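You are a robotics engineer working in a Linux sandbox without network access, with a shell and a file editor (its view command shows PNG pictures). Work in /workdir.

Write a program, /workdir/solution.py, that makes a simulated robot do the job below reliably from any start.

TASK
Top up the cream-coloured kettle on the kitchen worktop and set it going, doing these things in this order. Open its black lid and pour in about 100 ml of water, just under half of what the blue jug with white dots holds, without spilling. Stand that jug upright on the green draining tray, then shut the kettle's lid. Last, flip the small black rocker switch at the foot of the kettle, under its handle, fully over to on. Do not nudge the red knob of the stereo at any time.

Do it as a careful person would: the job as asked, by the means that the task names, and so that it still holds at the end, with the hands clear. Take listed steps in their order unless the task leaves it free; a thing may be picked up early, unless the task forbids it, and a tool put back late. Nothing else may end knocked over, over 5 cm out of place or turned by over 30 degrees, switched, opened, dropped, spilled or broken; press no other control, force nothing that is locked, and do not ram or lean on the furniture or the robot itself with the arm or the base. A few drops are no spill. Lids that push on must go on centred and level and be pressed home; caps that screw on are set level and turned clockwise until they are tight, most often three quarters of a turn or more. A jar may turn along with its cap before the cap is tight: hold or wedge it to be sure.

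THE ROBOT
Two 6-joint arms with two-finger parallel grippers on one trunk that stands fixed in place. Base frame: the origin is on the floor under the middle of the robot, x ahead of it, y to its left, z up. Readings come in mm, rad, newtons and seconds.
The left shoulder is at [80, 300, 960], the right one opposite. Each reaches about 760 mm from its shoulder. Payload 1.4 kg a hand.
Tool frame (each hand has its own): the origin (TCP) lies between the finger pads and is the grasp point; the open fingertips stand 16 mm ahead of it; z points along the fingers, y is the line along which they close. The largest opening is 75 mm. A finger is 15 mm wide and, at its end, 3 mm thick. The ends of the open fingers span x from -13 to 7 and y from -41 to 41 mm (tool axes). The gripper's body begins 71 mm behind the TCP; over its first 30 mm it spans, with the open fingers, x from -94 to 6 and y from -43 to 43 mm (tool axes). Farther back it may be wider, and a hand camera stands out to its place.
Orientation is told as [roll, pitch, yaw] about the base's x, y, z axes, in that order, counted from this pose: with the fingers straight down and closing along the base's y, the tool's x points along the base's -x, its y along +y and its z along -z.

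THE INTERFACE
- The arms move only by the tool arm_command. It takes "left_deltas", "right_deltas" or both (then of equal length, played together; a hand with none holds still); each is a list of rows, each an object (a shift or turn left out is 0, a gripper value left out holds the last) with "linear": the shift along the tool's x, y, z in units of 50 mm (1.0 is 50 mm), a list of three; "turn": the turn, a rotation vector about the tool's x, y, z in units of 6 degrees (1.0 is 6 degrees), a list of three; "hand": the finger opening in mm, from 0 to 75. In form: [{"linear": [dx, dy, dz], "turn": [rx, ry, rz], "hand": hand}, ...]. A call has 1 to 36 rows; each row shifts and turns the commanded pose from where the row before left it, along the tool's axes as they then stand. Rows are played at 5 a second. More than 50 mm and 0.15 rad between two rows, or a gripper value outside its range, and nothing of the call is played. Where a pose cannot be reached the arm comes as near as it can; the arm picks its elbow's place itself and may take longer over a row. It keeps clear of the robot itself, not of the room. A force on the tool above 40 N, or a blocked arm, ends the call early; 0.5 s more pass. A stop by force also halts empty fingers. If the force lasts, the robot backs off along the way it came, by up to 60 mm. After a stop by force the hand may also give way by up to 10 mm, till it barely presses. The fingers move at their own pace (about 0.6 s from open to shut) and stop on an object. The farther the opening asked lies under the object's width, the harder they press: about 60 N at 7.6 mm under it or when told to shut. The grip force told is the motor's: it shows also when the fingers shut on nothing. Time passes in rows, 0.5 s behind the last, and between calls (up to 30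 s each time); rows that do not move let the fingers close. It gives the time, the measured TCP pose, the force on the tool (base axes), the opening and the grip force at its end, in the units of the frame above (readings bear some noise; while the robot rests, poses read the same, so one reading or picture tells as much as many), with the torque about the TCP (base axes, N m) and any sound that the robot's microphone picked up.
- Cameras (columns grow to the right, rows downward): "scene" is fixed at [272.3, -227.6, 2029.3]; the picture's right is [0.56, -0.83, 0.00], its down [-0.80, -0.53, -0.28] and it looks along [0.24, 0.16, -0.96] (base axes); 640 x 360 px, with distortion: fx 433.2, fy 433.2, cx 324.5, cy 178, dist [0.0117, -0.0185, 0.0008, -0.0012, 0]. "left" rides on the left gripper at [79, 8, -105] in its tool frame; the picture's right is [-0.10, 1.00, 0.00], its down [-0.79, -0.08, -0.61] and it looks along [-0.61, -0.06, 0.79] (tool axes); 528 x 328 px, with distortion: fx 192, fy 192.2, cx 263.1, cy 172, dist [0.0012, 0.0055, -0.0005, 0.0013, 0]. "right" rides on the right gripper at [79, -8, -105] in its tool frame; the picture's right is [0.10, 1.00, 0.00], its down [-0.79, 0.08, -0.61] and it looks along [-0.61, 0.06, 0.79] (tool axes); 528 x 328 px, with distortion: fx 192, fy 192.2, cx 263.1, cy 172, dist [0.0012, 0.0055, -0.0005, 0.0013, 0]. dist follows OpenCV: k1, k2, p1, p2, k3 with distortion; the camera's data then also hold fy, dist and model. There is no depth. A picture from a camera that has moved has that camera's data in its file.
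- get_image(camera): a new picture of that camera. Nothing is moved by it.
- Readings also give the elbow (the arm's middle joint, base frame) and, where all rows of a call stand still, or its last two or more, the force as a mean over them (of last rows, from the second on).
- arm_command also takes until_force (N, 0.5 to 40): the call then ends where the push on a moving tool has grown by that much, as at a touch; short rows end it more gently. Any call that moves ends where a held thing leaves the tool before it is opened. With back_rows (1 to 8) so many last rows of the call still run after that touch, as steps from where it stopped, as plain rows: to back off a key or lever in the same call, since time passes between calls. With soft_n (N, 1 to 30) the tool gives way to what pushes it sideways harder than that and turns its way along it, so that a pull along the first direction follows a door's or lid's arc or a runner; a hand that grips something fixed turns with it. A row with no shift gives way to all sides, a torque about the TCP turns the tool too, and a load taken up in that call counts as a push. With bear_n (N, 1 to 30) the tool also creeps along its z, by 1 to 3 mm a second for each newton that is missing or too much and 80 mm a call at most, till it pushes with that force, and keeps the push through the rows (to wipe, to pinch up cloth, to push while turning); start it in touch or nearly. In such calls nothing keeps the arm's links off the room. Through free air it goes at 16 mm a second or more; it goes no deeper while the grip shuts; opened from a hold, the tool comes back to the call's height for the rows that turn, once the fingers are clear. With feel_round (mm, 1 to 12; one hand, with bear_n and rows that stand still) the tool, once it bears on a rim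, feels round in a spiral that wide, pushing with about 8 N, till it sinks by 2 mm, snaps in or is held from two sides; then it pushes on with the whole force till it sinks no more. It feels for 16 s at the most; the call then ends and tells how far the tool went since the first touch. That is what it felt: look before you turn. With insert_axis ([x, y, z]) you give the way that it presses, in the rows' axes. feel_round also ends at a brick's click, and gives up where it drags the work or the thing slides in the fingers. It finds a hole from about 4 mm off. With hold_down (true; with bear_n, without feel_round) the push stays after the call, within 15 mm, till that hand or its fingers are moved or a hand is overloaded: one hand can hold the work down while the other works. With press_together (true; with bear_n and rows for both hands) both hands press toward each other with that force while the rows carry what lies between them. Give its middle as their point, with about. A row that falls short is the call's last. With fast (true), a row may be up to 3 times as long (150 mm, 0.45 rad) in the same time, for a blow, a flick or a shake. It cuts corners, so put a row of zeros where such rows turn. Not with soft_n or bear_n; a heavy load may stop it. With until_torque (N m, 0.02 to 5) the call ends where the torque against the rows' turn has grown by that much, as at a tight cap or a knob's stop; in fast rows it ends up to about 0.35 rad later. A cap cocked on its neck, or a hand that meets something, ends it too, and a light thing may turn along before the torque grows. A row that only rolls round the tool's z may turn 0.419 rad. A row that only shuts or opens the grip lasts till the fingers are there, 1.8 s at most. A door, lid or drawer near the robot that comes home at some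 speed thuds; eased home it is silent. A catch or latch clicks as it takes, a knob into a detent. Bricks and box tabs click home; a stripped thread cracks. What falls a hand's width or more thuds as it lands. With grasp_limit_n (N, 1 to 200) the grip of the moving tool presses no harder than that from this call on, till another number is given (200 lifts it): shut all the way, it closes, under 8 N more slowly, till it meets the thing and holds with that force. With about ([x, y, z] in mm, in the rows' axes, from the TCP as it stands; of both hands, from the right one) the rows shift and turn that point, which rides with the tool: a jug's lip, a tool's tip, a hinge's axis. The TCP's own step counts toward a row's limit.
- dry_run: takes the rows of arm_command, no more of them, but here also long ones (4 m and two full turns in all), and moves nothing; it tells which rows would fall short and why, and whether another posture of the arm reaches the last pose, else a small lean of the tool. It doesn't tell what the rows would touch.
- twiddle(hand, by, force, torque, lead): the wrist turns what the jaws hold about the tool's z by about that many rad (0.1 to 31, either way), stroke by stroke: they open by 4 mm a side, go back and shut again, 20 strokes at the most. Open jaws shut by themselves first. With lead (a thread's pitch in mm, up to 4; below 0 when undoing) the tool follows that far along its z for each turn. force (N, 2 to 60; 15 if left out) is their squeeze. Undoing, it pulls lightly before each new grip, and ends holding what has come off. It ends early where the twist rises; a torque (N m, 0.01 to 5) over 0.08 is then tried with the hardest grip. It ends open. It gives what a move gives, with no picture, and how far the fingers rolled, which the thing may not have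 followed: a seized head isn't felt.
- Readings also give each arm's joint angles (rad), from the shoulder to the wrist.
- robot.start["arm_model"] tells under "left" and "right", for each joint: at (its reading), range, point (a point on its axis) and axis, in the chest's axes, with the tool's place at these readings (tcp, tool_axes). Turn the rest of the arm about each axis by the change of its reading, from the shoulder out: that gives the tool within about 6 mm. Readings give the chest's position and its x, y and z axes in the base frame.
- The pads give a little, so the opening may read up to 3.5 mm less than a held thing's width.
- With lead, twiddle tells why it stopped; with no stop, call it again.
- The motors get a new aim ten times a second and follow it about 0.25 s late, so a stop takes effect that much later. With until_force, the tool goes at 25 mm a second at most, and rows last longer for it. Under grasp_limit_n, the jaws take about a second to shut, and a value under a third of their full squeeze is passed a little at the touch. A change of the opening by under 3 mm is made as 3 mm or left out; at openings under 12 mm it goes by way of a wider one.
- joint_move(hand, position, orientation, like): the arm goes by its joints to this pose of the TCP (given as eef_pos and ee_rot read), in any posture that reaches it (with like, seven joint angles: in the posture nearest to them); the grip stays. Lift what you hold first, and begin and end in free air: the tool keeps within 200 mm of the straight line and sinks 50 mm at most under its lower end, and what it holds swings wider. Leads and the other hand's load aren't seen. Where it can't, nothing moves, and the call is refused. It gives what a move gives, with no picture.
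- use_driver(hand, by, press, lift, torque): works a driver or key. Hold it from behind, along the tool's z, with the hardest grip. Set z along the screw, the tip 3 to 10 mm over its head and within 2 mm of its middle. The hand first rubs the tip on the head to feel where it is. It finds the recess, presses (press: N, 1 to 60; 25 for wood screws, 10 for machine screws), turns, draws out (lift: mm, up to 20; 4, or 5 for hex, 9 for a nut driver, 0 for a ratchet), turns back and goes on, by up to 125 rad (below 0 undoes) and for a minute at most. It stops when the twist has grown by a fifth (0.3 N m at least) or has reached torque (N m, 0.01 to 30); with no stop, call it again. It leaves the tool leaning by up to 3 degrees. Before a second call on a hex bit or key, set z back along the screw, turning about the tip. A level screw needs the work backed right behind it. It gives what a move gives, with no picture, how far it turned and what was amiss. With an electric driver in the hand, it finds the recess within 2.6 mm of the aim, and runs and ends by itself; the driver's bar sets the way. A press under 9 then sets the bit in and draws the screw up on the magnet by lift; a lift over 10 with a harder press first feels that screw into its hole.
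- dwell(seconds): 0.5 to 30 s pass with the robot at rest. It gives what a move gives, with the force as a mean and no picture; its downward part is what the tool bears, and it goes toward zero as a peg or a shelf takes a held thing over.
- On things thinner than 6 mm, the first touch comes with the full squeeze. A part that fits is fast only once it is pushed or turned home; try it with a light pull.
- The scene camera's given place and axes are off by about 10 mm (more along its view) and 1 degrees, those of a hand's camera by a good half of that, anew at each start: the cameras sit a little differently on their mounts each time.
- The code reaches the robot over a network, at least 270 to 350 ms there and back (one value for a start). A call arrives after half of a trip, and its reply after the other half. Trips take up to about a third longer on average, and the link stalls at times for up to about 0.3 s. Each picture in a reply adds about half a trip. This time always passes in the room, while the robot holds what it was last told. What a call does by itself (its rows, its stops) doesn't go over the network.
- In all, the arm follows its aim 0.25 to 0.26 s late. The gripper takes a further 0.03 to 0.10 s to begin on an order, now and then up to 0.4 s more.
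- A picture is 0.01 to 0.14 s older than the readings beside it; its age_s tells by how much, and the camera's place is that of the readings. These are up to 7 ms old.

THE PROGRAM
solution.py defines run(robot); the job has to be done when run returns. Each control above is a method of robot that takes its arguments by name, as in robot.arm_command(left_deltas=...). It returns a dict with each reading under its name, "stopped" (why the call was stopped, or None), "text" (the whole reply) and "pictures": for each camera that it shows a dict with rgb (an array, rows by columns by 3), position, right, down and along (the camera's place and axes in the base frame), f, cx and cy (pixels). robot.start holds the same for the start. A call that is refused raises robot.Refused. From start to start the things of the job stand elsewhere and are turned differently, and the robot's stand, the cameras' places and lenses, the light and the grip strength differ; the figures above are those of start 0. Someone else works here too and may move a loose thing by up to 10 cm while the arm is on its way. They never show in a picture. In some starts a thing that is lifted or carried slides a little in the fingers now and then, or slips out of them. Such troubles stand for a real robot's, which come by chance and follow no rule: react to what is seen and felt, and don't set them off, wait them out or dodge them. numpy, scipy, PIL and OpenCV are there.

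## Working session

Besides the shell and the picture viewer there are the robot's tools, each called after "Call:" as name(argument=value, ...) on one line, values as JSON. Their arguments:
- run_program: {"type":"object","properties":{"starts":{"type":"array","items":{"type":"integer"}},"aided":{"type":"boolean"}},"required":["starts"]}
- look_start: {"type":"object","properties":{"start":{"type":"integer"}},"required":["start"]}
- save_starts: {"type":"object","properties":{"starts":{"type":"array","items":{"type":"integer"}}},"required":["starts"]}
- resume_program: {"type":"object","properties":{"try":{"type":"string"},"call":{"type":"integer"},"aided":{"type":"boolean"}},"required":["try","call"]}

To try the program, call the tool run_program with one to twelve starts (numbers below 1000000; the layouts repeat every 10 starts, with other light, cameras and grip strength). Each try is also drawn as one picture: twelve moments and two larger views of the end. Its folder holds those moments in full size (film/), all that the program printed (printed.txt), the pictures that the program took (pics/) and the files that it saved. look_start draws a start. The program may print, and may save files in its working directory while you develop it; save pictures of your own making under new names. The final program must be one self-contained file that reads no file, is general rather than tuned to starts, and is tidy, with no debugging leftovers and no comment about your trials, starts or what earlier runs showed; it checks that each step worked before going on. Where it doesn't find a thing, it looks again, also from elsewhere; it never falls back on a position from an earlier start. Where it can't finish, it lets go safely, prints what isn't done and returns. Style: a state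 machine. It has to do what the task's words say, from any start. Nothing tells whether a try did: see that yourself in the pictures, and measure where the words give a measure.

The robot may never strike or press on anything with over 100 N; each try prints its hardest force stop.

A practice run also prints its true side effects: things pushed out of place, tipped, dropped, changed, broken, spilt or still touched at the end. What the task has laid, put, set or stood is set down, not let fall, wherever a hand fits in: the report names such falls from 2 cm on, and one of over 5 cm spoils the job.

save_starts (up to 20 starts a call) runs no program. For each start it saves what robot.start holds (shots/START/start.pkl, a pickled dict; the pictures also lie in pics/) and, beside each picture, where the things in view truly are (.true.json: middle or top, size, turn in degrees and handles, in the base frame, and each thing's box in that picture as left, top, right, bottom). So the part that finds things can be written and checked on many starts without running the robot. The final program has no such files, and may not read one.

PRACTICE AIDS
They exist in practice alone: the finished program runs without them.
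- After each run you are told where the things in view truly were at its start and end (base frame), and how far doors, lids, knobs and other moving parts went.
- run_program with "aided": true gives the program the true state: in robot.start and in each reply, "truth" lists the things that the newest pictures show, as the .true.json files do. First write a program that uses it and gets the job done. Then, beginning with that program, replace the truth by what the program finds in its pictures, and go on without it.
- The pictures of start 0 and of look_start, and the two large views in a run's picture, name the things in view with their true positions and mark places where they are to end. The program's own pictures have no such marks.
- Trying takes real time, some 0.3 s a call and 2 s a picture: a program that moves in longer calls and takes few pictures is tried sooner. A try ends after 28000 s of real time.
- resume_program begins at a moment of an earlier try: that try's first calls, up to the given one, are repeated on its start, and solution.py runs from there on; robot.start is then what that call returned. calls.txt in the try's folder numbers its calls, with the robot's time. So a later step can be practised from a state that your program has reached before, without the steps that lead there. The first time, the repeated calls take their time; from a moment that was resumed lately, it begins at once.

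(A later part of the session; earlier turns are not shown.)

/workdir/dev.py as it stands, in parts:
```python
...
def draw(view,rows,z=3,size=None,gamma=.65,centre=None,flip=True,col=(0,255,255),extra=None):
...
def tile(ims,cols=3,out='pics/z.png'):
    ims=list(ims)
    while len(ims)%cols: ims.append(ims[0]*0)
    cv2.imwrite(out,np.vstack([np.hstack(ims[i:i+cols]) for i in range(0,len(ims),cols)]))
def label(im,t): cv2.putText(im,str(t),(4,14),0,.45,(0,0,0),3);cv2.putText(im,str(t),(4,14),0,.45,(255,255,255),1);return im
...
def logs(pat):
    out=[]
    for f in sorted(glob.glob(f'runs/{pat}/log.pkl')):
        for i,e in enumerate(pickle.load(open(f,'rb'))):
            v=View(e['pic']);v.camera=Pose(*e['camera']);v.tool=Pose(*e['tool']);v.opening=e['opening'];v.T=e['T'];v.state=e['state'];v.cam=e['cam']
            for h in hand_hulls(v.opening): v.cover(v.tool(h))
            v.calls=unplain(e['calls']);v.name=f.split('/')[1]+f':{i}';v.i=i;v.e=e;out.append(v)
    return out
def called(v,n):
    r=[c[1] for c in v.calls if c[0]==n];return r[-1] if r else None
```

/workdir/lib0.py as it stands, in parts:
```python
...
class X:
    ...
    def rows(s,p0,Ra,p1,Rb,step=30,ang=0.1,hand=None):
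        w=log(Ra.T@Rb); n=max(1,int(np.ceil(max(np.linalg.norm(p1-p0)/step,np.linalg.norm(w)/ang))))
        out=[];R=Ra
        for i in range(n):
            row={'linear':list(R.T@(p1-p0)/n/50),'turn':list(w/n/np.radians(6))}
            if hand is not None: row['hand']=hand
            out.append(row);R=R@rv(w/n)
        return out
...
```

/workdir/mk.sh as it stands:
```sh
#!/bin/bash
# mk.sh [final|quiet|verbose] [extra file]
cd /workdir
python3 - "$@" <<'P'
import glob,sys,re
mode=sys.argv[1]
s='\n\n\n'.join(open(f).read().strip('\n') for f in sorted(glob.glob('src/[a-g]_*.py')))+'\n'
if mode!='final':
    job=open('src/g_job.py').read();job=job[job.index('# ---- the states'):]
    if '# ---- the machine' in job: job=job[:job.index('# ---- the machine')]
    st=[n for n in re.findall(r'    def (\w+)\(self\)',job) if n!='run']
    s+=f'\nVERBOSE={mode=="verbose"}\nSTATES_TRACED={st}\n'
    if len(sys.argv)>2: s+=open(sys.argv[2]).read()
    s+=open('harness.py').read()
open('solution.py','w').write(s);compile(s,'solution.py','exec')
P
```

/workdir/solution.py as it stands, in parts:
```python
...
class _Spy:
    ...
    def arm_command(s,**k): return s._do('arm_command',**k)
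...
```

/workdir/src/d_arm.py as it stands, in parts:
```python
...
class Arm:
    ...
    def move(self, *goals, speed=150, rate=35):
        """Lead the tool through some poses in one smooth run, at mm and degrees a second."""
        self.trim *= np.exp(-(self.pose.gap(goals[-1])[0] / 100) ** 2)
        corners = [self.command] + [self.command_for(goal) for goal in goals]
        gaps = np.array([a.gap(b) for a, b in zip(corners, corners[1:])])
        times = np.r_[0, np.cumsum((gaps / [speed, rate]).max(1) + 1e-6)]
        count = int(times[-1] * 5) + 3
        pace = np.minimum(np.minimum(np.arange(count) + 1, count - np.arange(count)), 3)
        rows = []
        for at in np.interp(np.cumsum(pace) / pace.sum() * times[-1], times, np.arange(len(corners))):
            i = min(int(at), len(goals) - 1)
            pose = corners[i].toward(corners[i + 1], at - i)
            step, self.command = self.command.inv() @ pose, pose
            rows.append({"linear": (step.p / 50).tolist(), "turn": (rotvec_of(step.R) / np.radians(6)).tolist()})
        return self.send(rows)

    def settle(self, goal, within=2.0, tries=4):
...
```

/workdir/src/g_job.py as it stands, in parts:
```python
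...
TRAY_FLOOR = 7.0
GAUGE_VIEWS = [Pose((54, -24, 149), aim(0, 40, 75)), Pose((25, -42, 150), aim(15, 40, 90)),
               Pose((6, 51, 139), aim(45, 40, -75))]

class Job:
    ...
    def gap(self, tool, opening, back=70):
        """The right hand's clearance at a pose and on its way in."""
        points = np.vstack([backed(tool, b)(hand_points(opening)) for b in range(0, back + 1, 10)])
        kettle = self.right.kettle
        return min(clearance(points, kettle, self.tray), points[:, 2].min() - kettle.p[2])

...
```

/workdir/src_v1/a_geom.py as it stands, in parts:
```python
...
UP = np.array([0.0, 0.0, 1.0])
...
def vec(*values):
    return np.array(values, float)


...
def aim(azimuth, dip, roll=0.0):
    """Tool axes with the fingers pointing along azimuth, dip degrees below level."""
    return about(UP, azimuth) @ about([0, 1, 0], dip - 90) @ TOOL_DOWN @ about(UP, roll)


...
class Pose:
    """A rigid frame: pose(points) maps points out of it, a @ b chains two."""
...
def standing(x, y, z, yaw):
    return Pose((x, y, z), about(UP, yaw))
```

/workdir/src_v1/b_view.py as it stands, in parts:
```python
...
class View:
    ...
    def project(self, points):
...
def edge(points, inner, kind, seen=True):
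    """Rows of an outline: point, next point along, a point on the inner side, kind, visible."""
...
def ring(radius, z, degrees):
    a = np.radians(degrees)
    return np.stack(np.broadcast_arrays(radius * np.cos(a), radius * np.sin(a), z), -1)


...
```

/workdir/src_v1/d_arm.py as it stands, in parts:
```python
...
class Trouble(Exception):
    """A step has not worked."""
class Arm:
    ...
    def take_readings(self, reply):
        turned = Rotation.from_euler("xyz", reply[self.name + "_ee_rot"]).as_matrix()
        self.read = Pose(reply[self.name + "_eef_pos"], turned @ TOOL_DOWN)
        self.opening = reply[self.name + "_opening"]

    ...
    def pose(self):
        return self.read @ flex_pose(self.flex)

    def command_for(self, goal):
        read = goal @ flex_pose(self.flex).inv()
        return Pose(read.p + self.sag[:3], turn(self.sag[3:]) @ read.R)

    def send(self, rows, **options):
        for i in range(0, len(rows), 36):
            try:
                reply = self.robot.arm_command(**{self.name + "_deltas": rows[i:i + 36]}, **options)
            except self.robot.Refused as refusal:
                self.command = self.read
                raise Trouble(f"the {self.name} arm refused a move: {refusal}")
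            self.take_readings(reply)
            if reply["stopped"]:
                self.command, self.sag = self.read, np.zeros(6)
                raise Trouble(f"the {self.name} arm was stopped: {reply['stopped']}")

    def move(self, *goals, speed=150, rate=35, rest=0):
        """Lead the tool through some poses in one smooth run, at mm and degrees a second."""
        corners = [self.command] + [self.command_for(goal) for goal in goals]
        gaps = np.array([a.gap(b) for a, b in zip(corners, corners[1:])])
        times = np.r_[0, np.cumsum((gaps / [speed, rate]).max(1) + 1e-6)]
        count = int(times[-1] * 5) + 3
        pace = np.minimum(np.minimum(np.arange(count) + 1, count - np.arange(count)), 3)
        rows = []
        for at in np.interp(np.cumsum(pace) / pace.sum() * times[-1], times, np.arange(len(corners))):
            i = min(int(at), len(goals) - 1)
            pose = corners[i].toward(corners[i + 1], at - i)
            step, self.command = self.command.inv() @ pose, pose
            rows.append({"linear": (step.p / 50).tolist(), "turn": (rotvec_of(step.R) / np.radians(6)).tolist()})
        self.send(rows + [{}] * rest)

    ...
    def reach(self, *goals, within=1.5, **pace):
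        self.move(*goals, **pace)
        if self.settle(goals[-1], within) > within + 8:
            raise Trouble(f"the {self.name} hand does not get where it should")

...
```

```bash
cd /workdir && sed -n 58,68p runs/017_start0/calls.txt; cat > /tmp/x.py <<'P'

def run(robot):
    np.set_printoptions(precision=1,suppress=True)
    def show(n,r):
        print(n,r['t'],r['stopped'],r['right_eef_pos'],np.degrees(r['right_joint angles']),[l for l in r['text'].split('\n') if 'reach' in l]);print('  ',[k for k in r if not k.startswith(('left_','right_','chest'))])
    r=robot.start;show('s',r)
    r=robot.arm_command(right_deltas=[{'turn':[0,0,1.2]}]*15+[{'linear':[0,0,-.1]}]*10);show('into',r)
    r=robot.arm_command(right_deltas=[{'turn':[0,0,-1]}]*5);show('back30',r)
    r=robot.arm_command(right_deltas=[{'turn':[0,0,-1]}]*5);show('back30',r)
P
python3 - <<'P'
open('/workdir/solution.py','w').write('import numpy as np\n'+open('/tmp/x.py').read())
P
```

```text
58 117.5 s arm_command
59 117.9 s get_image
60 120.3 s arm_command
61 122.3 s arm_command
62 130.5 s arm_command
63 138.6 s arm_command
64 140.8 s arm_command
65 142.5 s arm_command
66 143.9 s arm_command
67 145.4 s arm_command
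```

Call:
resume_program(try="017_start0", call=60)

```text
start 0: the program ran to its end; ended at 126 s after 3 calls; force stops 0; side effects: none; picture: runs/018_start0/film.png
truly, at the start (base frame, mm): kettle lid middle [611.0, 117.0, 1045.0], turned to -0.0 degrees (shut 0.0, open 82.0); coffee bean jug middle [676.0, -60.0, 875.0], turned 180.0 degrees; kettle middle [610.0, 89.0, 944.0], turned -90.0 degrees; draining tray middle [685.0, -338.0, 842.0], turned -58.0 degrees; kettle switch middle [513.0, 65.0, 868.0], turned to -0.0 degrees (shut 0.0, open 14.0); stereo power knob middle [727.0, 255.0, 1020.0], turned to 0.0 degrees (shut 0.0, open 70.0); honey jar middle [560.0, 380.0, 883.0], turned -120.0 degrees; honey jar lid middle [560.0, 380.0, 936.0], turned -120.0 degrees; far kitchen drawer middle [657.0, -360.0, 725.0], slid to 0.0 (shut 0.0, open 343.0); low crate middle [585.0, 470.0, 915.0], turned -90.0 degrees; kettle base middle [610.0, 120.0, 841.0], turned -90.0 degrees; cream tub middle [610.0, 540.0, 897.0], turned -140.0 degrees; cream tub cap middle [610.0, 540.0, 957.0], turned -140.0 degrees; near kitchen drawer middle [657.0, 480.0, 725.0], slid to 0.0 (shut 0.0, open 343.0); near cassette flap middle [731.0, 225.0, 911.0], turned to -0.0 degrees (shut 0.0, open 38.0)
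truly, at the end (base frame, mm): kettle lid middle [611.0, 67.0, 1102.0], turned to 81.8 degrees (shut 0.0, open 82.0); coffee bean jug middle [518.0, -80.0, 875.0], turned -173.0 degrees; kettle middle [610.0, 89.0, 944.0], turned -90.0 degrees; draining tray middle [685.0, -338.0, 842.0], turned -58.0 degrees; kettle switch middle [514.0, 65.0, 868.0], turned to 0.0 degrees (shut 0.0, open 14.0); stereo power knob middle [727.0, 255.0, 1020.0], turned to 0.0 degrees (shut 0.0, open 70.0); honey jar lid middle [560.0, 380.0, 936.0], turned -120.0 degrees; stereo tuning knob middle [727.0, 65.0, 1020.0], turned to 0.0 degrees (shut 0.0, open 270.0); honey jar middle [560.0, 380.0, 883.0], turned -120.0 degrees; kettle base middle [610.0, 120.0, 841.0], turned -90.0 degrees; far cassette flap middle [731.0, 95.0, 911.0], turned to -0.0 degrees (shut 0.0, open 38.0); low crate middle [585.0, 470.0, 915.0], turned -90.0 degrees; cream tub cap middle [610.0, 540.0, 957.0], turned -140.0 degrees; stereo volume knob middle [727.0, 160.0, 1020.0], turned to 0.0 degrees (shut 0.0, open 240.0); cream tub middle [610.0, 540.0, 897.0], turned -140.0 degrees; middle kitchen drawer middle [657.0, 60.0, 725.0], slid to 0.0 (shut 0.0, open 343.0)
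truly, parts that move: kettle lid turns from 0 (shut) to 82 (open) degrees: -0 at the start, -0 to 81.8 on the way, 81.8 at the end; kettle switch turns from 0 (shut) to 14 (open) degrees: -0 at the start, -0 to -0 on the way, 0 at the end; stereo power knob turns from 0 (shut) to 70 (open) degrees: 0 at the start, 0 to 0 on the way, 0 at the end; far kitchen drawer slides from 0 (shut) to 343 (open) mm: 0 at the start, 0 to 0 on the way, 0 at the end; near kitchen drawer slides from 0 (shut) to 343 (open) mm: 0 at the start, 0 to 0 on the way, 0 at the end; near cassette flap turns from 0 (shut) to 38 (open) degrees: -0 at the start, -0 to -0 on the way, -0 at the end; stereo volume knob turns from 0 (shut) to 240 (open) degrees: 0 at the start, 0 to 0 on the way, 0 at the end; stereo tuning knob turns from 0 (shut) to 270 (open) degrees: 0 at the start, 0 to 0 on the way, 0 at the end
s 120.3 None [515.9, -130.0, 1040.0] [ 14.7   5.1   0.  107.8  14.3  88.4  92.4] []
   ['stopped', 'text', 't', "right joints allow a turn about the tool's z of", 'pictures', 'arm_model']
into 121.9 None [514.9, -132.8, 1037.6] [ 15.1   3.2   0.  113.4  11.   88.6 117.7] ['right hand out of reach, approached as far as the arm can: row 4 (row 4: joint 6 at its end (1 is at the shoulder); short by 1.0 mm and 0.052 rad)']
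   ['stopped', 'text', 't', 'right hand out of reach, approached as far as the arm can', "right joints allow a turn about the tool's z of", 'pictures']
back30 123.8 None [510.9, -131.4, 1043.5] [ 14.6   4.    0.  108.   14.5  88.1  87.7] []
   ['stopped', 'text', 't', "right joints allow a turn about the tool's z of", 'pictures']
back30 125.6 None [512.5, -134.0, 1043.9] [ 15.3   6.6   0.  101.   19.1  88.9  58.3] []
   ['stopped', 'text', 't', "right joints allow a turn about the tool's z of", 'pictures']
```

```bash
cd /workdir && python3 - <<'P'
s=open('src/d_arm.py').read()
i=s.index("    def send");j=s.index("    def move")
s=s[:i]+'''    def send(self, rows, **options):
        """Play rows; tells whether all of them were within reach."""
        for i in range(0, len(rows), 36):
            try:
                reply = self.robot.arm_command(**{self.name + "_deltas": rows[i:i + 36]}, **options)
            except self.robot.Refused as refusal:
                self.start_afresh()
                raise Trouble(f"the {self.name} arm refused a move: {refusal}")
            self.take_readings(reply)
            if reply["stopped"]:
                self.command, self.trim = self.read, np.zeros(6)
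                raise Trouble(f"the {self.name} arm was stopped: {reply['stopped']}")
            if "out of reach" in reply["text"]:
                self.start_afresh()
                return False
        return True

    def start_afresh(self):
        """After rows that were not all played, the command is told from where the tool stands."""
        self.trim = np.zeros(6)
        self.command = self.command_for(self.pose)

'''+s[j:]
s=s.replace('''        return self.send(rows)
''','''        reached = self.send(rows)
        distance, angle = self.pose.gap(goals[-1])
        if distance > 60 or angle > 15:
            self.start_afresh()
            raise Trouble(f"the {self.name} hand does not get where it should")
        return reached
''')
open('src/d_arm.py','w').write(s)
s=open('src/g_job.py').read()
s=s.replace('''GAUGE_VIEWS = [Pose((54, -24, 149), aim(0, 40, 75)), Pose((25, -42, 150), aim(15, 40, 90)),
               Pose((6, 51, 139), aim(45, 40, -75))]''','''GAUGE_VIEWS = [Pose((54, -24, 149), aim(0, 40, 75)), Pose((25, -42, 150), aim(15, 40, 90))]''')
open('src/g_job.py','w').write(s)
P
./mk.sh quiet && echo ok
```

```text
ok
```

Call:
run_program(starts=[0], aided=true)

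```text
start 0: the program ran to its end; ended at 357 s after 169 calls; force stops 0; side effects: spilled 29 ml or g; something was spilt; picture: runs/019_start0/film.png
truly, at the start (base frame, mm): kettle lid middle [611.0, 117.0, 1045.0], turned to -0.0 degrees (shut 0.0, open 82.0); coffee bean jug middle [676.0, -60.0, 875.0], turned 180.0 degrees; kettle middle [610.0, 89.0, 944.0], turned -90.0 degrees; draining tray middle [685.0, -338.0, 842.0], turned -58.0 degrees; kettle switch middle [513.0, 65.0, 868.0], turned to -0.0 degrees (shut 0.0, open 14.0); stereo power knob middle [727.0, 255.0, 1020.0], turned to 0.0 degrees (shut 0.0, open 70.0); honey jar middle [560.0, 380.0, 883.0], turned -120.0 degrees; honey jar lid middle [560.0, 380.0, 936.0], turned -120.0 degrees; far kitchen drawer middle [657.0, -360.0, 725.0], slid to 0.0 (shut 0.0, open 343.0); low crate middle [585.0, 470.0, 915.0], turned -90.0 degrees; kettle base middle [610.0, 120.0, 841.0], turned -90.0 degrees; cream tub middle [610.0, 540.0, 897.0], turned -140.0 degrees; cream tub cap middle [610.0, 540.0, 957.0], turned -140.0 degrees; near kitchen drawer middle [657.0, 480.0, 725.0], slid to 0.0 (shut 0.0, open 343.0); near cassette flap middle [731.0, 225.0, 911.0], turned to -0.0 degrees (shut 0.0, open 38.0)
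truly, at the end (base frame, mm): kettle lid middle [611.0, 116.0, 1045.0], turned to -0.0 degrees (shut 0.0, open 82.0); coffee bean jug middle [649.0, -296.0, 879.0], turned 180.0 degrees; kettle middle [611.0, 88.0, 944.0], turned -90.0 degrees; draining tray middle [685.0, -338.0, 842.0], turned -58.0 degrees; kettle switch middle [515.0, 64.0, 859.0], turned to 14.0 degrees (shut 0.0, open 14.0); stereo power knob middle [727.0, 255.0, 1020.0], turned to 0.0 degrees (shut 0.0, open 70.0); honey jar lid middle [560.0, 380.0, 936.0], turned -120.0 degrees; honey jar middle [560.0, 380.0, 883.0], turned -120.0 degrees; low crate middle [585.0, 470.0, 915.0], turned -90.0 degrees; cream tub cap middle [610.0, 540.0, 957.0], turned -140.0 degrees; cream tub middle [610.0, 540.0, 897.0], turned -140.0 degrees; kettle base middle [610.0, 120.0, 841.0], turned -90.0 degrees; stereo volume knob middle [727.0, 160.0, 1020.0], turned to 0.0 degrees (shut 0.0, open 240.0); near cassette flap middle [731.0, 225.0, 911.0], turned to -0.0 degrees (shut 0.0, open 38.0)
truly, parts that move: kettle lid turns from 0 (shut) to 82 (open) degrees: -0 at the start, -0 to 82 on the way, -0 at the end; kettle switch turns from 0 (shut) to 14 (open) degrees: -0 at the start, -0 to 14 on the way, 14 at the end; stereo power knob turns from 0 (shut) to 70 (open) degrees: 0 at the start, 0 to 0 on the way, 0 at the end; far kitchen drawer slides from 0 (shut) to 343 (open) mm: 0 at the start, 0 to 0 on the way, 0 at the end; near kitchen drawer slides from 0 (shut) to 343 (open) mm: 0 at the start, 0 to 0 on the way, 0 at the end; near cassette flap turns from 0 (shut) to 38 (open) degrees: -0 at the start, -0 to -0 on the way, -0 at the end; stereo volume knob turns from 0 (shut) to 240 (open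) degrees: 0 at the start, 0 to 0 on the way, 0 at the end; stereo tuning knob turns from 0 (shut) to 270 (open) degrees: 0 at the start, 0 to 0 on the way, 0 at the end
```

```bash
cd /workdir && sed -n '/== gauge/,$p' runs/019_start0/log.txt | cut -c1-170 | sed -e 's/ trim .*lag/ lag/' | awk '/== stand_jug/{f=1} !f || !/move/'; python3 - <<'P'
exec(open('dev.py').read())
V=logs('019*');ims=[]
for v in V:
    if v.state=='pour':
        im=np.ascontiguousarray(v.rgb[::-1,::-1,::-1]);ims.append(label((255*(im/255.)**.7).astype(np.uint8),v.i))
tile(ims,3)
P
```

```text
== gauge #56 t=109.2
    move r #57 [ 408.4  -84.7 1020.2] err [ 0.2 -1.3 -6.4] [-0.3  0.2 -0.5] lag 6 F [0.9, -1.1, -2.4]
    move r #59 [592.4 -98.7 994.2] err [-2.4  0.7  1.8] [ 0.   0.1 -0.2] lag 3 F [-6.2, -1.5, -0.8]
  look10 right #60 t=116.8 at [588.3 -99.1 996.3] flex [ 2.3 -1.6 -3.3] open 19.9
   find_jug (P([536.3 -77.7 842.9] yaw -174.9 tilt 0.0), 0.83)  TRUE [539.4 -76. ] z 830.0 yaw -175.0 tilt 0
   jug_from_above (P([536.4 -77.7 843. ] yaw -174.9 tilt 0.2), 0.83) 
   water_level (56.81, 0.27) 
    move r #61 [ 538.8  -98.7 1039.2] err [ 4.3  0.2 -2.7] [-0.2  0.1 -0.2] lag 5 F [6.4, 2.6, 1.6]
    move r #62 [ 563.4 -116.7  995.2] err [-2.9  0.3 -0.9] [-0.4  0.3  0.2] lag 3 F [-8.7, -2.3, -1.9]
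  look11 right #63 t=122.0 at [ 559.3 -117.5  994.6] flex [ 3.  -1.3 -2.3] open 19.9
   find_jug (P([534.5 -79.3 844.6] yaw -173.9 tilt 0.0), 0.68)  TRUE [539.4 -76. ] z 830.0 yaw -175.0 tilt 0
   jug_from_above (P([534.2 -79.2 844.6] yaw -173.8 tilt 0.3), 0.69) 
   water_level (56.85, 0.30) 
    move r #64 [ 511.6 -130.6 1040.2] err [ 1.9  1.3 -2. ] [ 0.3  0.3 -0.1] lag 3 F [7.1, 1.6, 2.8]
    move r #65 [ 408.4  -84.7 1020.2] err [ 2.7  1.  -0.5] [0.6 0.1 0.1] lag 3 F [3.4, 1.6, 0.3]
    move r #66 [ 330. -370. 1050.] err [-0.8  0.7 -0.4] [ 0.   0.1 -0.2] lag 1 F [-1.6, 2.4, -2.4]
   ML (166.57, 166.57)
== pour #66 t=131.8
    move l #67 [ 397.7  -84.5 1025.2] err [-2.1  3.5  0.9] [ 0.   0.4 -0.3] lag 4 F [-1.6, 7.5, -2.3]
  look12 left #68 t=136.0 at [ 396.4  -80.3 1025.8] flex [ 0.6  1.1 -5.5] open 49.7
   find_jug (P([537.7 -81.5 839.7] yaw -176.0 tilt 0.0), 0.85)  TRUE [539.4 -76. ] z 830.0 yaw -175.0 tilt 0
    move l #70 [424.  -89.4 899.4] err [ 2.1 -0.1  8.2] [-0.9 -0.1 -0.3] lag 8 F [0.6, 0.6, 2.5]
    move l #71 [424.  -89.4 899.4] err [ 0.   1.  -1.4] [-0.2 -0.   0.1] lag 5 F [-0.3, 1.9, 1.6]
  look13 left #72 t=141.7 at [425.5 -88.3 897.9] flex [ 1.  -0.  -5.4] open 39.9
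   find_kettle (P([608.1 116.  837.1] yaw -89.9 tilt 0.0), 0.75)  TRUE [610.  119.3] z 846.0 yaw -90.0 tilt 0
   find_jug (P([533.5 -80.6 833.8] yaw -175.4 tilt 0.0), 0.48)  TRUE [539.4 -76. ] z 830.0 yaw -175.0 tilt 0
    move l #73 [443.9 -87.8 892.2] err [-2.8  1.2 -0.9] [0.2 0.  0.2] lag 6 F [-1.9, 3.8, 1.8]
    move l #74 [443.9 -87.8 892.2] err [-0.9 -0.  -0.9] [0.2 0.  0.2] lag 5 F [-3.1, 3.2, 1.0]
    move l #75 [471.7 -85.6 890.8] err [-1.2  0.7  1.3] [-0.6 -0.3  0.2] lag 7 F [-0.7, 0.3, 1.0]
   shut 10.8 60.4
    move l #77 [471.7 -85.6 920.8] err [ 0.1 -0.4  1.6] [-0.  -0.2 -0.1] lag 19 F [-0.9, -1.9, -1.5]
  look14 left #78 t=152.7 at [473.  -86.  922.3] flex [ 1.6  0.3 -5.3] open 10.8
   find_held_jug (P([534.5 -80.5 863.8] yaw -176.7 tilt 2.3), 0.59)  TRUE [539.4 -78.4] z 855.0 yaw -176.0 tilt 3
    move l #79 [ 531.5  140.  1140.1] err [-2.2  3.1  3.6] [-0.3 -0.1 -0.2] lag 22 F [-2.5, 0.9, -2.9]
  look15 left #80 t=160.3 at [ 530.8  143.3 1143.7] flex [ 1.2  0.2 -5.7] open 10.8
   find_held_jug (P([ 589.1  168.5 1086.5] yaw -157.7 tilt 1.5), 0.58)  TRUE [591.7 169.8] z 1082.0 yaw -157.0 tilt 1
    move l #81 [ 530.6  139.6 1139.7] err [-0.9  0.5  4.1] [-0.1 -1.4 -0.1] lag 18 F [0.0, 1.4, 0.9]
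    move l #82 [ 525.1  153.3 1137.7] err [-0.7  0.9  4.6] [-0.5 -1.7 -0.1] lag 14 F [-0.2, 1.1, -1.3]
  look16 left #83 t=167.2 at [ 525.8  155.3 1142.1] flex [ 0.6 -0.6 -5.8] open 10.8
   find_held_jug (P([ 577.6  213.8 1098.8] yaw -161.2 tilt 36.7), 0.53)  TRUE [585.7 191.8] z 1073.0 yaw -157.0 tilt 35
    move l #84 [ 528.8  149.8 1144.2] err [ 1.2 -4.6  1.7] [-1.3  3.6  1.9] lag 17 F [-6.5, 6.5, -7.3]
    move l #85 [ 528.8  149.8 1144.2] err [ 3.6 -4.  -6. ] [0.3 1.7 0.9] lag 24 F [3.8, -3.6, -1.3]
    move l #86 [ 528.8  149.8 1144.2] err [ 0.6 -0.5 -0.6] [-0.   0.1  0.3] lag 23 F [4.3, -4.7, -0.5]
    move l #88 [ 530.   146.8 1124.8] err [-1.3  3.1  6.8] [-0.7 -0.8 -0. ] lag 9 F [-2.1, 1.5, -1.1]
  look17 left #89 t=183.3 at [ 529.8  150.5 1131.1] flex [ 0.1 -1.  -5.8] open 10.8
   find_held_jug (P([ 564.1  228.7 1104.4] yaw -158.3 tilt 64.9), 0.56)  TRUE [586.  194.2] z 1072.0 yaw -153.0 tilt 64
    move l #90 [ 532.7  145.8 1126. ] err [ 0.4 -0.4 -1.6] [0.4 0.2 0.3] lag 13 F [-7.2, 6.8, -4.1]
    move l #91 [ 533.3  144.2 1126.5] err [0.6 0.1 1.8] [ 0.2 -0.   0.2] lag 9 F [-1.4, 2.0, 0.1]
  look18 left #93 t=193.3 at [ 534.8  145.1 1128.3] flex [-0.1 -0.6 -5.8] open 10.8
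   find_held_jug (P([ 566.7  224.4 1109.1] yaw -155.3 tilt 71.4), 0.63)  TRUE [590.9 190.6] z 1074.0 yaw -152.0 tilt 71
    move l #94 [ 532.8  141.1 1145.6] err [ 3.1 -4.  -4.7] [1.  0.3 0.2] lag 21 F [3.0, -2.8, -0.5]
    move l #95 [471.5 -86.6 925.3] err [-1.8  2.3  5.5] [-0.4  0.1  0.1] lag 13 F [-2.4, 4.5, 0.3]
    move l #96 [471.5 -86.6 923.3] err [-1.5  1.   6.3] [-0.6 -0.1  0. ] lag 12 F [-1.9, 2.1, 0.8]
  look19 left #97 t=207.4 at [471.6 -84.7 929.4] flex [ 1.3  0.1 -5.2] open 10.8
   find_held_jug (P([531.2 -80.9 869.9] yaw -176.5 tilt 2.5), 0.57)  TRUE [537.4 -77.4] z 859.0 yaw -176.0 tilt 4
    move l #98 [471.7 -86.6 904.7] err [-0.1  0.1  7.2] [-1.  -0.4 -0.4] lag 10 F [-2.6, 3.7, -0.9]
    move l #99 [471.7 -86.6 904.7] err [0.7 1.1 0.5] [-0.4  0.   0.1] lag 11 F [-3.1, 4.6, 0.3]
    move l #100 [471.7 -86.6 890.7] err [0.9 1.1 4. ] [-0.6 -0.1  0.2] lag 8 F [-3.1, 3.0, 0.7]
    move l #101 [471.7 -86.6 888.7] err [0.9 1.  5.6] [-0.7 -0.2  0.1] lag 6 F [0.2, -0.4, 2.1]
    move l #103 [418.2 -91.7 894.6] err [ 1.5  1.4 -7.5] [ 0.3  0.3 -0.6] lag 8 F [0.8, -1.5, -2.1]
    move l #104 [ 320.  340. 1050.] err [ 3.6  1.7 -3. ] [-0.3 -0.3 -0. ] lag 5 F [-2.4, -2.6, -3.1]
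== gauge #104 t=224.9
    move r #105 [ 408.4  -84.7 1020.2] err [-2.4 -2.8 -1.9] [-0.4  0.5  0.1] lag 4 F [-3.2, -4.8, -2.3]
    move r #107 [592.4 -98.7 994.2] err [-3.3 -0.1  1.1] [ 0.1  0.3 -0. ] lag 3 F [-5.7, -2.2, -0.6]
  look20 right #108 t=233.4 at [ 586.4 -100.1  994.6] flex [ 2.6 -1.1 -3.3] open 19.9
   find_jug (P([537.5 -77.4 843. ] yaw -174.2 tilt 0.0), 0.73)  TRUE [541.4 -74.6] z 830.0 yaw -174.0 tilt 0
   jug_from_above (P([537.6 -77.4 843. ] yaw -174.2 tilt 0.1), 0.73) 
   water_level (30.24, 0.54) 
    move r #109 [ 538.8  -98.7 1039.2] err [ 3.2  0.2 -1.8] [ 0.1 -0.   0.3] lag 4 F [7.2, 2.6, 1.3]
    move r #110 [ 563.4 -116.7  995.2] err [-2.9 -0.2  0.4] [-0.2  0.3  0.2] lag 3 F [-7.2, -2.2, -1.9]
  look21 right #111 t=238.3 at [ 559.1 -117.6  995.9] flex [ 3.  -1.3 -2.3] open 19.9
   find_jug (P([536.  -78.1 844.4] yaw -173.6 tilt 0.0), 0.68)  TRUE [541.4 -74.6] z 830.0 yaw -174.0 tilt 0
   jug_from_above (P([535.7 -78.1 844.4] yaw -173.5 tilt 0.4), 0.68) 
   water_level (30.99, 0.56) 
    move r #112 [ 511.6 -130.6 1040.2] err [ 3.3  1.  -0.7] [ 0.2  0.1 -0. ] lag 4 F [1.4, 1.8, 2.9]
    move r #113 [ 408.4  -84.7 1020.2] err [ 2.4  1.1 -1.3] [0.6 0.3 0. ] lag 3 F [2.0, 0.9, -0.7]
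   ML (166.57, 82.18)
== stand_jug #113 t=244.8
  look22 right #117 t=249.7 at [433.4 -82.9 932.8] flex [ 2.8  1.5 -3.6] open 39.9
   find_kettle (P([609.1 123.2 842.6] yaw -90.4 tilt 0.0), 0.84)  TRUE [610.  119.3] z 846.0 yaw -90.0 tilt 0
   find_jug (P([536.  -71.  842.8] yaw -176.0 tilt 0.0), 0.71)  TRUE [541.4 -74.6] z 830.0 yaw -174.0 tilt 0
   shut 10.8 60.3
  look23 right #123 t=261.3 at [478.8 -71.8 959.3] flex [ 2.6  1.6 -3.7] open 10.8
   find_held_jug (P([540.6 -67.8 900.6] yaw -176.0 tilt 0.3), 0.94)  TRUE [545.4 -70.4] z 886.0 yaw -176.0 tilt 1
  look24 right #126 t=268.7 at [ 610.2 -296.5  950.8] flex [ 1.6  3.  -1.9] open 10.8
   find_held_jug (P([ 670.9 -294.8  891.2] yaw -179.7 tilt 2.0), 0.97)  TRUE [ 674.5 -292. ] z 875.0 yaw 180.0 tilt 2
  look25 right #134 t=283.3 at [ 515.7 -299.4  969.5] flex [ 2.3  3.2 -1.1] open 39.5
   find_jug (P([ 666.4 -302.   847.9] yaw -180.0 tilt 0.0), 0.92)  TRUE [ 671.5 -296. ] z 834.0 yaw 180.0 tilt 0
== shut_lid #135 t=286.8
  look26 left #137 t=289.7 at [ 422.6  148.6 1060.6] flex [ 0.8  1.1 -6.8] open 39.5
   find_kettle (P([613.9 115.2 832.8] yaw -89.7 tilt 0.0), 0.93)  TRUE [610.  119.3] z 846.0 yaw -90.0 tilt 0
  look27 left #141 t=297.4 at [ 552.7   23.4 1139.2] flex [-0.1 -0.8 -5.8] open 54.6
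   find_kettle (P([610.2 116.3 837.2] yaw -89.9 tilt 0.0), 0.88)  TRUE [610.  119.3] z 846.0 yaw -90.0 tilt 0
   shut 22.8 21.0
   TEXT 146 ['heard: click']
  look28 left #149 t=315.9 at [ 548.7  141.4 1090.1] flex [ 0.9  1.  -6.5] open 49.7
   find_angle (-2.00, 0.36)  TRUE -0.0
  look29 left #152 t=320.9 at [ 425.6   69.4 1062.6] flex [ 0.4  1.3 -6.4] open 49.7
   find_kettle (P([614.2 114.9 834.7] yaw -90.0 tilt 0.0), 0.96)  TRUE [610.  119.3] z 846.0 yaw -90.0 tilt 0
   find_angle (-1.00, 0.72)  TRUE -0.0
== switch_on #152 t=320.9
  look30 left #154 t=323.7 at [ 430.5  145.6 1056.4] flex [ 1.1  1.  -6.4] open 49.7
   find_kettle (P([614.6 115.7 833.4] yaw -90.0 tilt 0.0), 0.93)  TRUE [610.  119.3] z 846.0 yaw -90.0 tilt 0
   find_angle (-1.00, 0.94)  TRUE 0.0
   shut 0.0 18.7
  look31 left #157 t=332.5 at [506.3  58.  914.7] flex [ 0.4  1.7 -6. ] open 0.0
   find_kettle (P([613.8 116.3 834.6] yaw -90.0 tilt 0.0), 0.95)  TRUE [610.  119.3] z 846.0 yaw -90.0 tilt 0
   TEXT 163 ['heard: click']
  look32 left #168 t=352.9 at [ 432.6  146.4 1052.8] flex [ 1.2  1.  -6.3] open 0.0
   find_kettle (P([615.1 115.4 833. ] yaw -90.0 tilt 0.0), 0.92)  TRUE [611.  119.3] z 846.0 yaw -90.0 tilt 0
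   find_angle (13.00, 0.77)  TRUE 14.0
calls 169 t 356.4 cpu 11.119735558
```

View /workdir/pics/z.png

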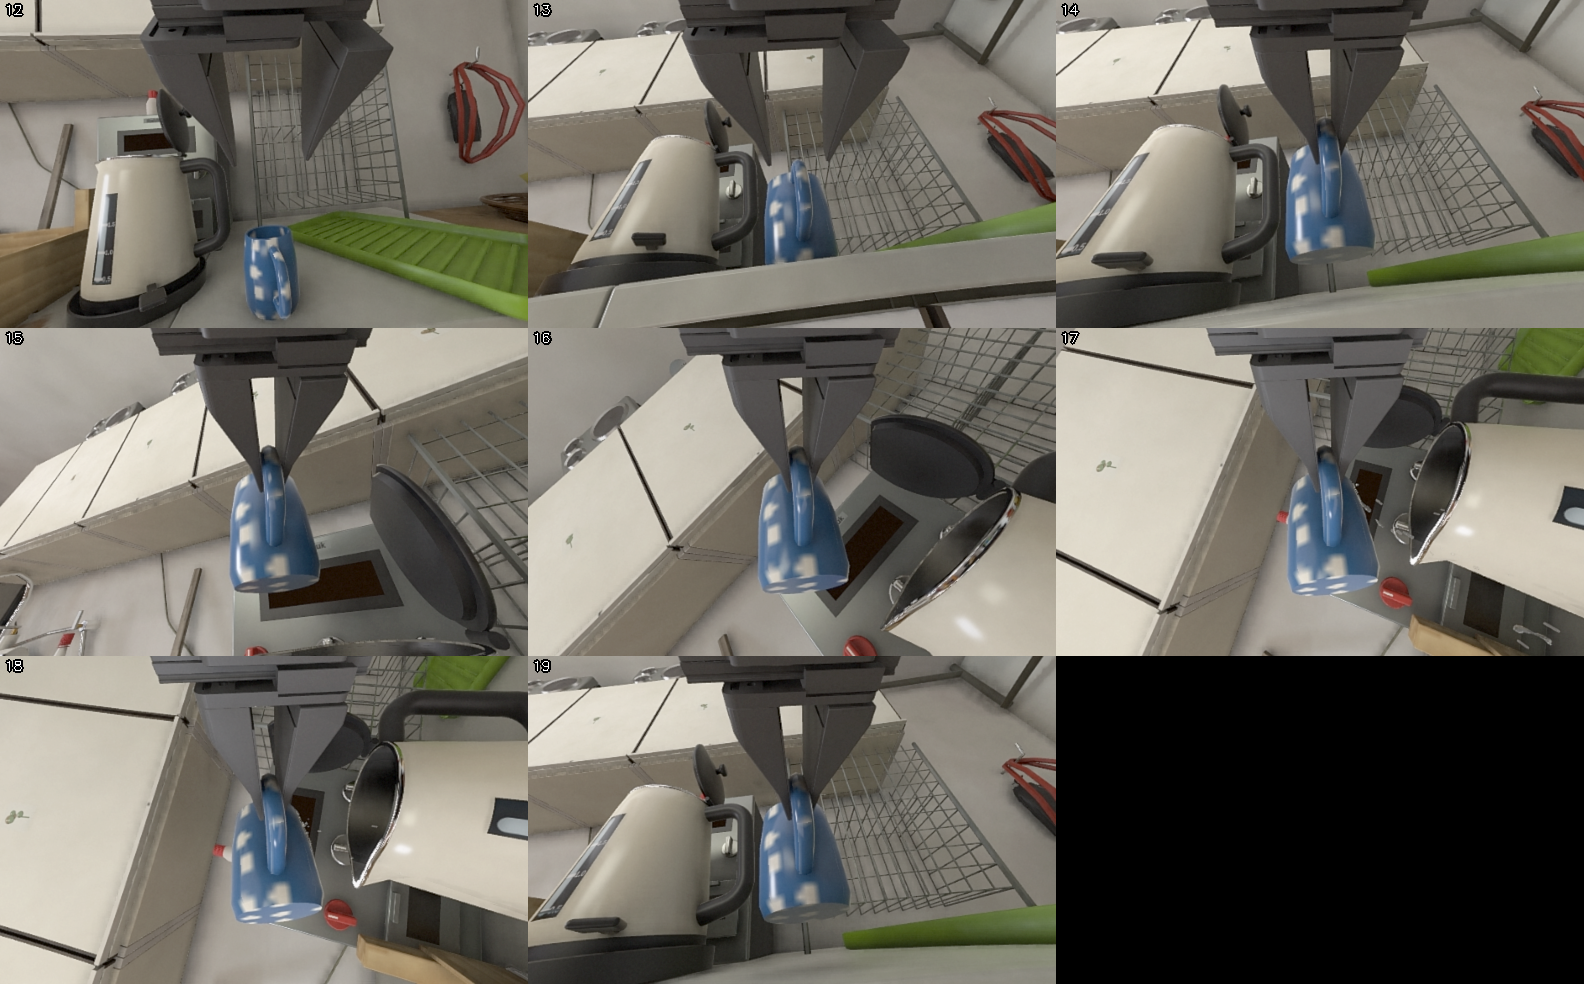

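```bash
cd /workdir && python3 - <<'P'
exec(open('dev.py').read())
V=logs('019*');ims=[]
for i in (17,18):
    v=V[i];j=called(v,'find_held_jug')[0];lip=j(vec(0,30.8,90))
    c=v.project(lip-50*UP)
    k=standing(608.1,116,837.1,-89.9)
    rows=edge(k(ring(58,212,np.arange(0,360,10))),(0,0,0),0)
    print(lip,j(vec(0,-30.8,90)))
    ims.append(draw(v,rows,z=4,size=(196,196),centre=c+[0,-15],extra=v.project(np.array([lip-h*UP for h in range(0,100,10)]))))
tile(ims,2)
P
ls runs/019_start0/film
```

```text
[ 598.97  140.79 1114.72] [ 588.96  164.96 1170.48]
[ 606.51  138.03 1108.6 ] [ 598.75  156.04 1166.99]
00_0s.png
01_17s.png
02_46s.png
03_62s.png
04_85s.png
05_107s.png
06_136s.png
07_161s.png
08_206s.png
09_245s.png
10_307s.png
11_357s.png
```

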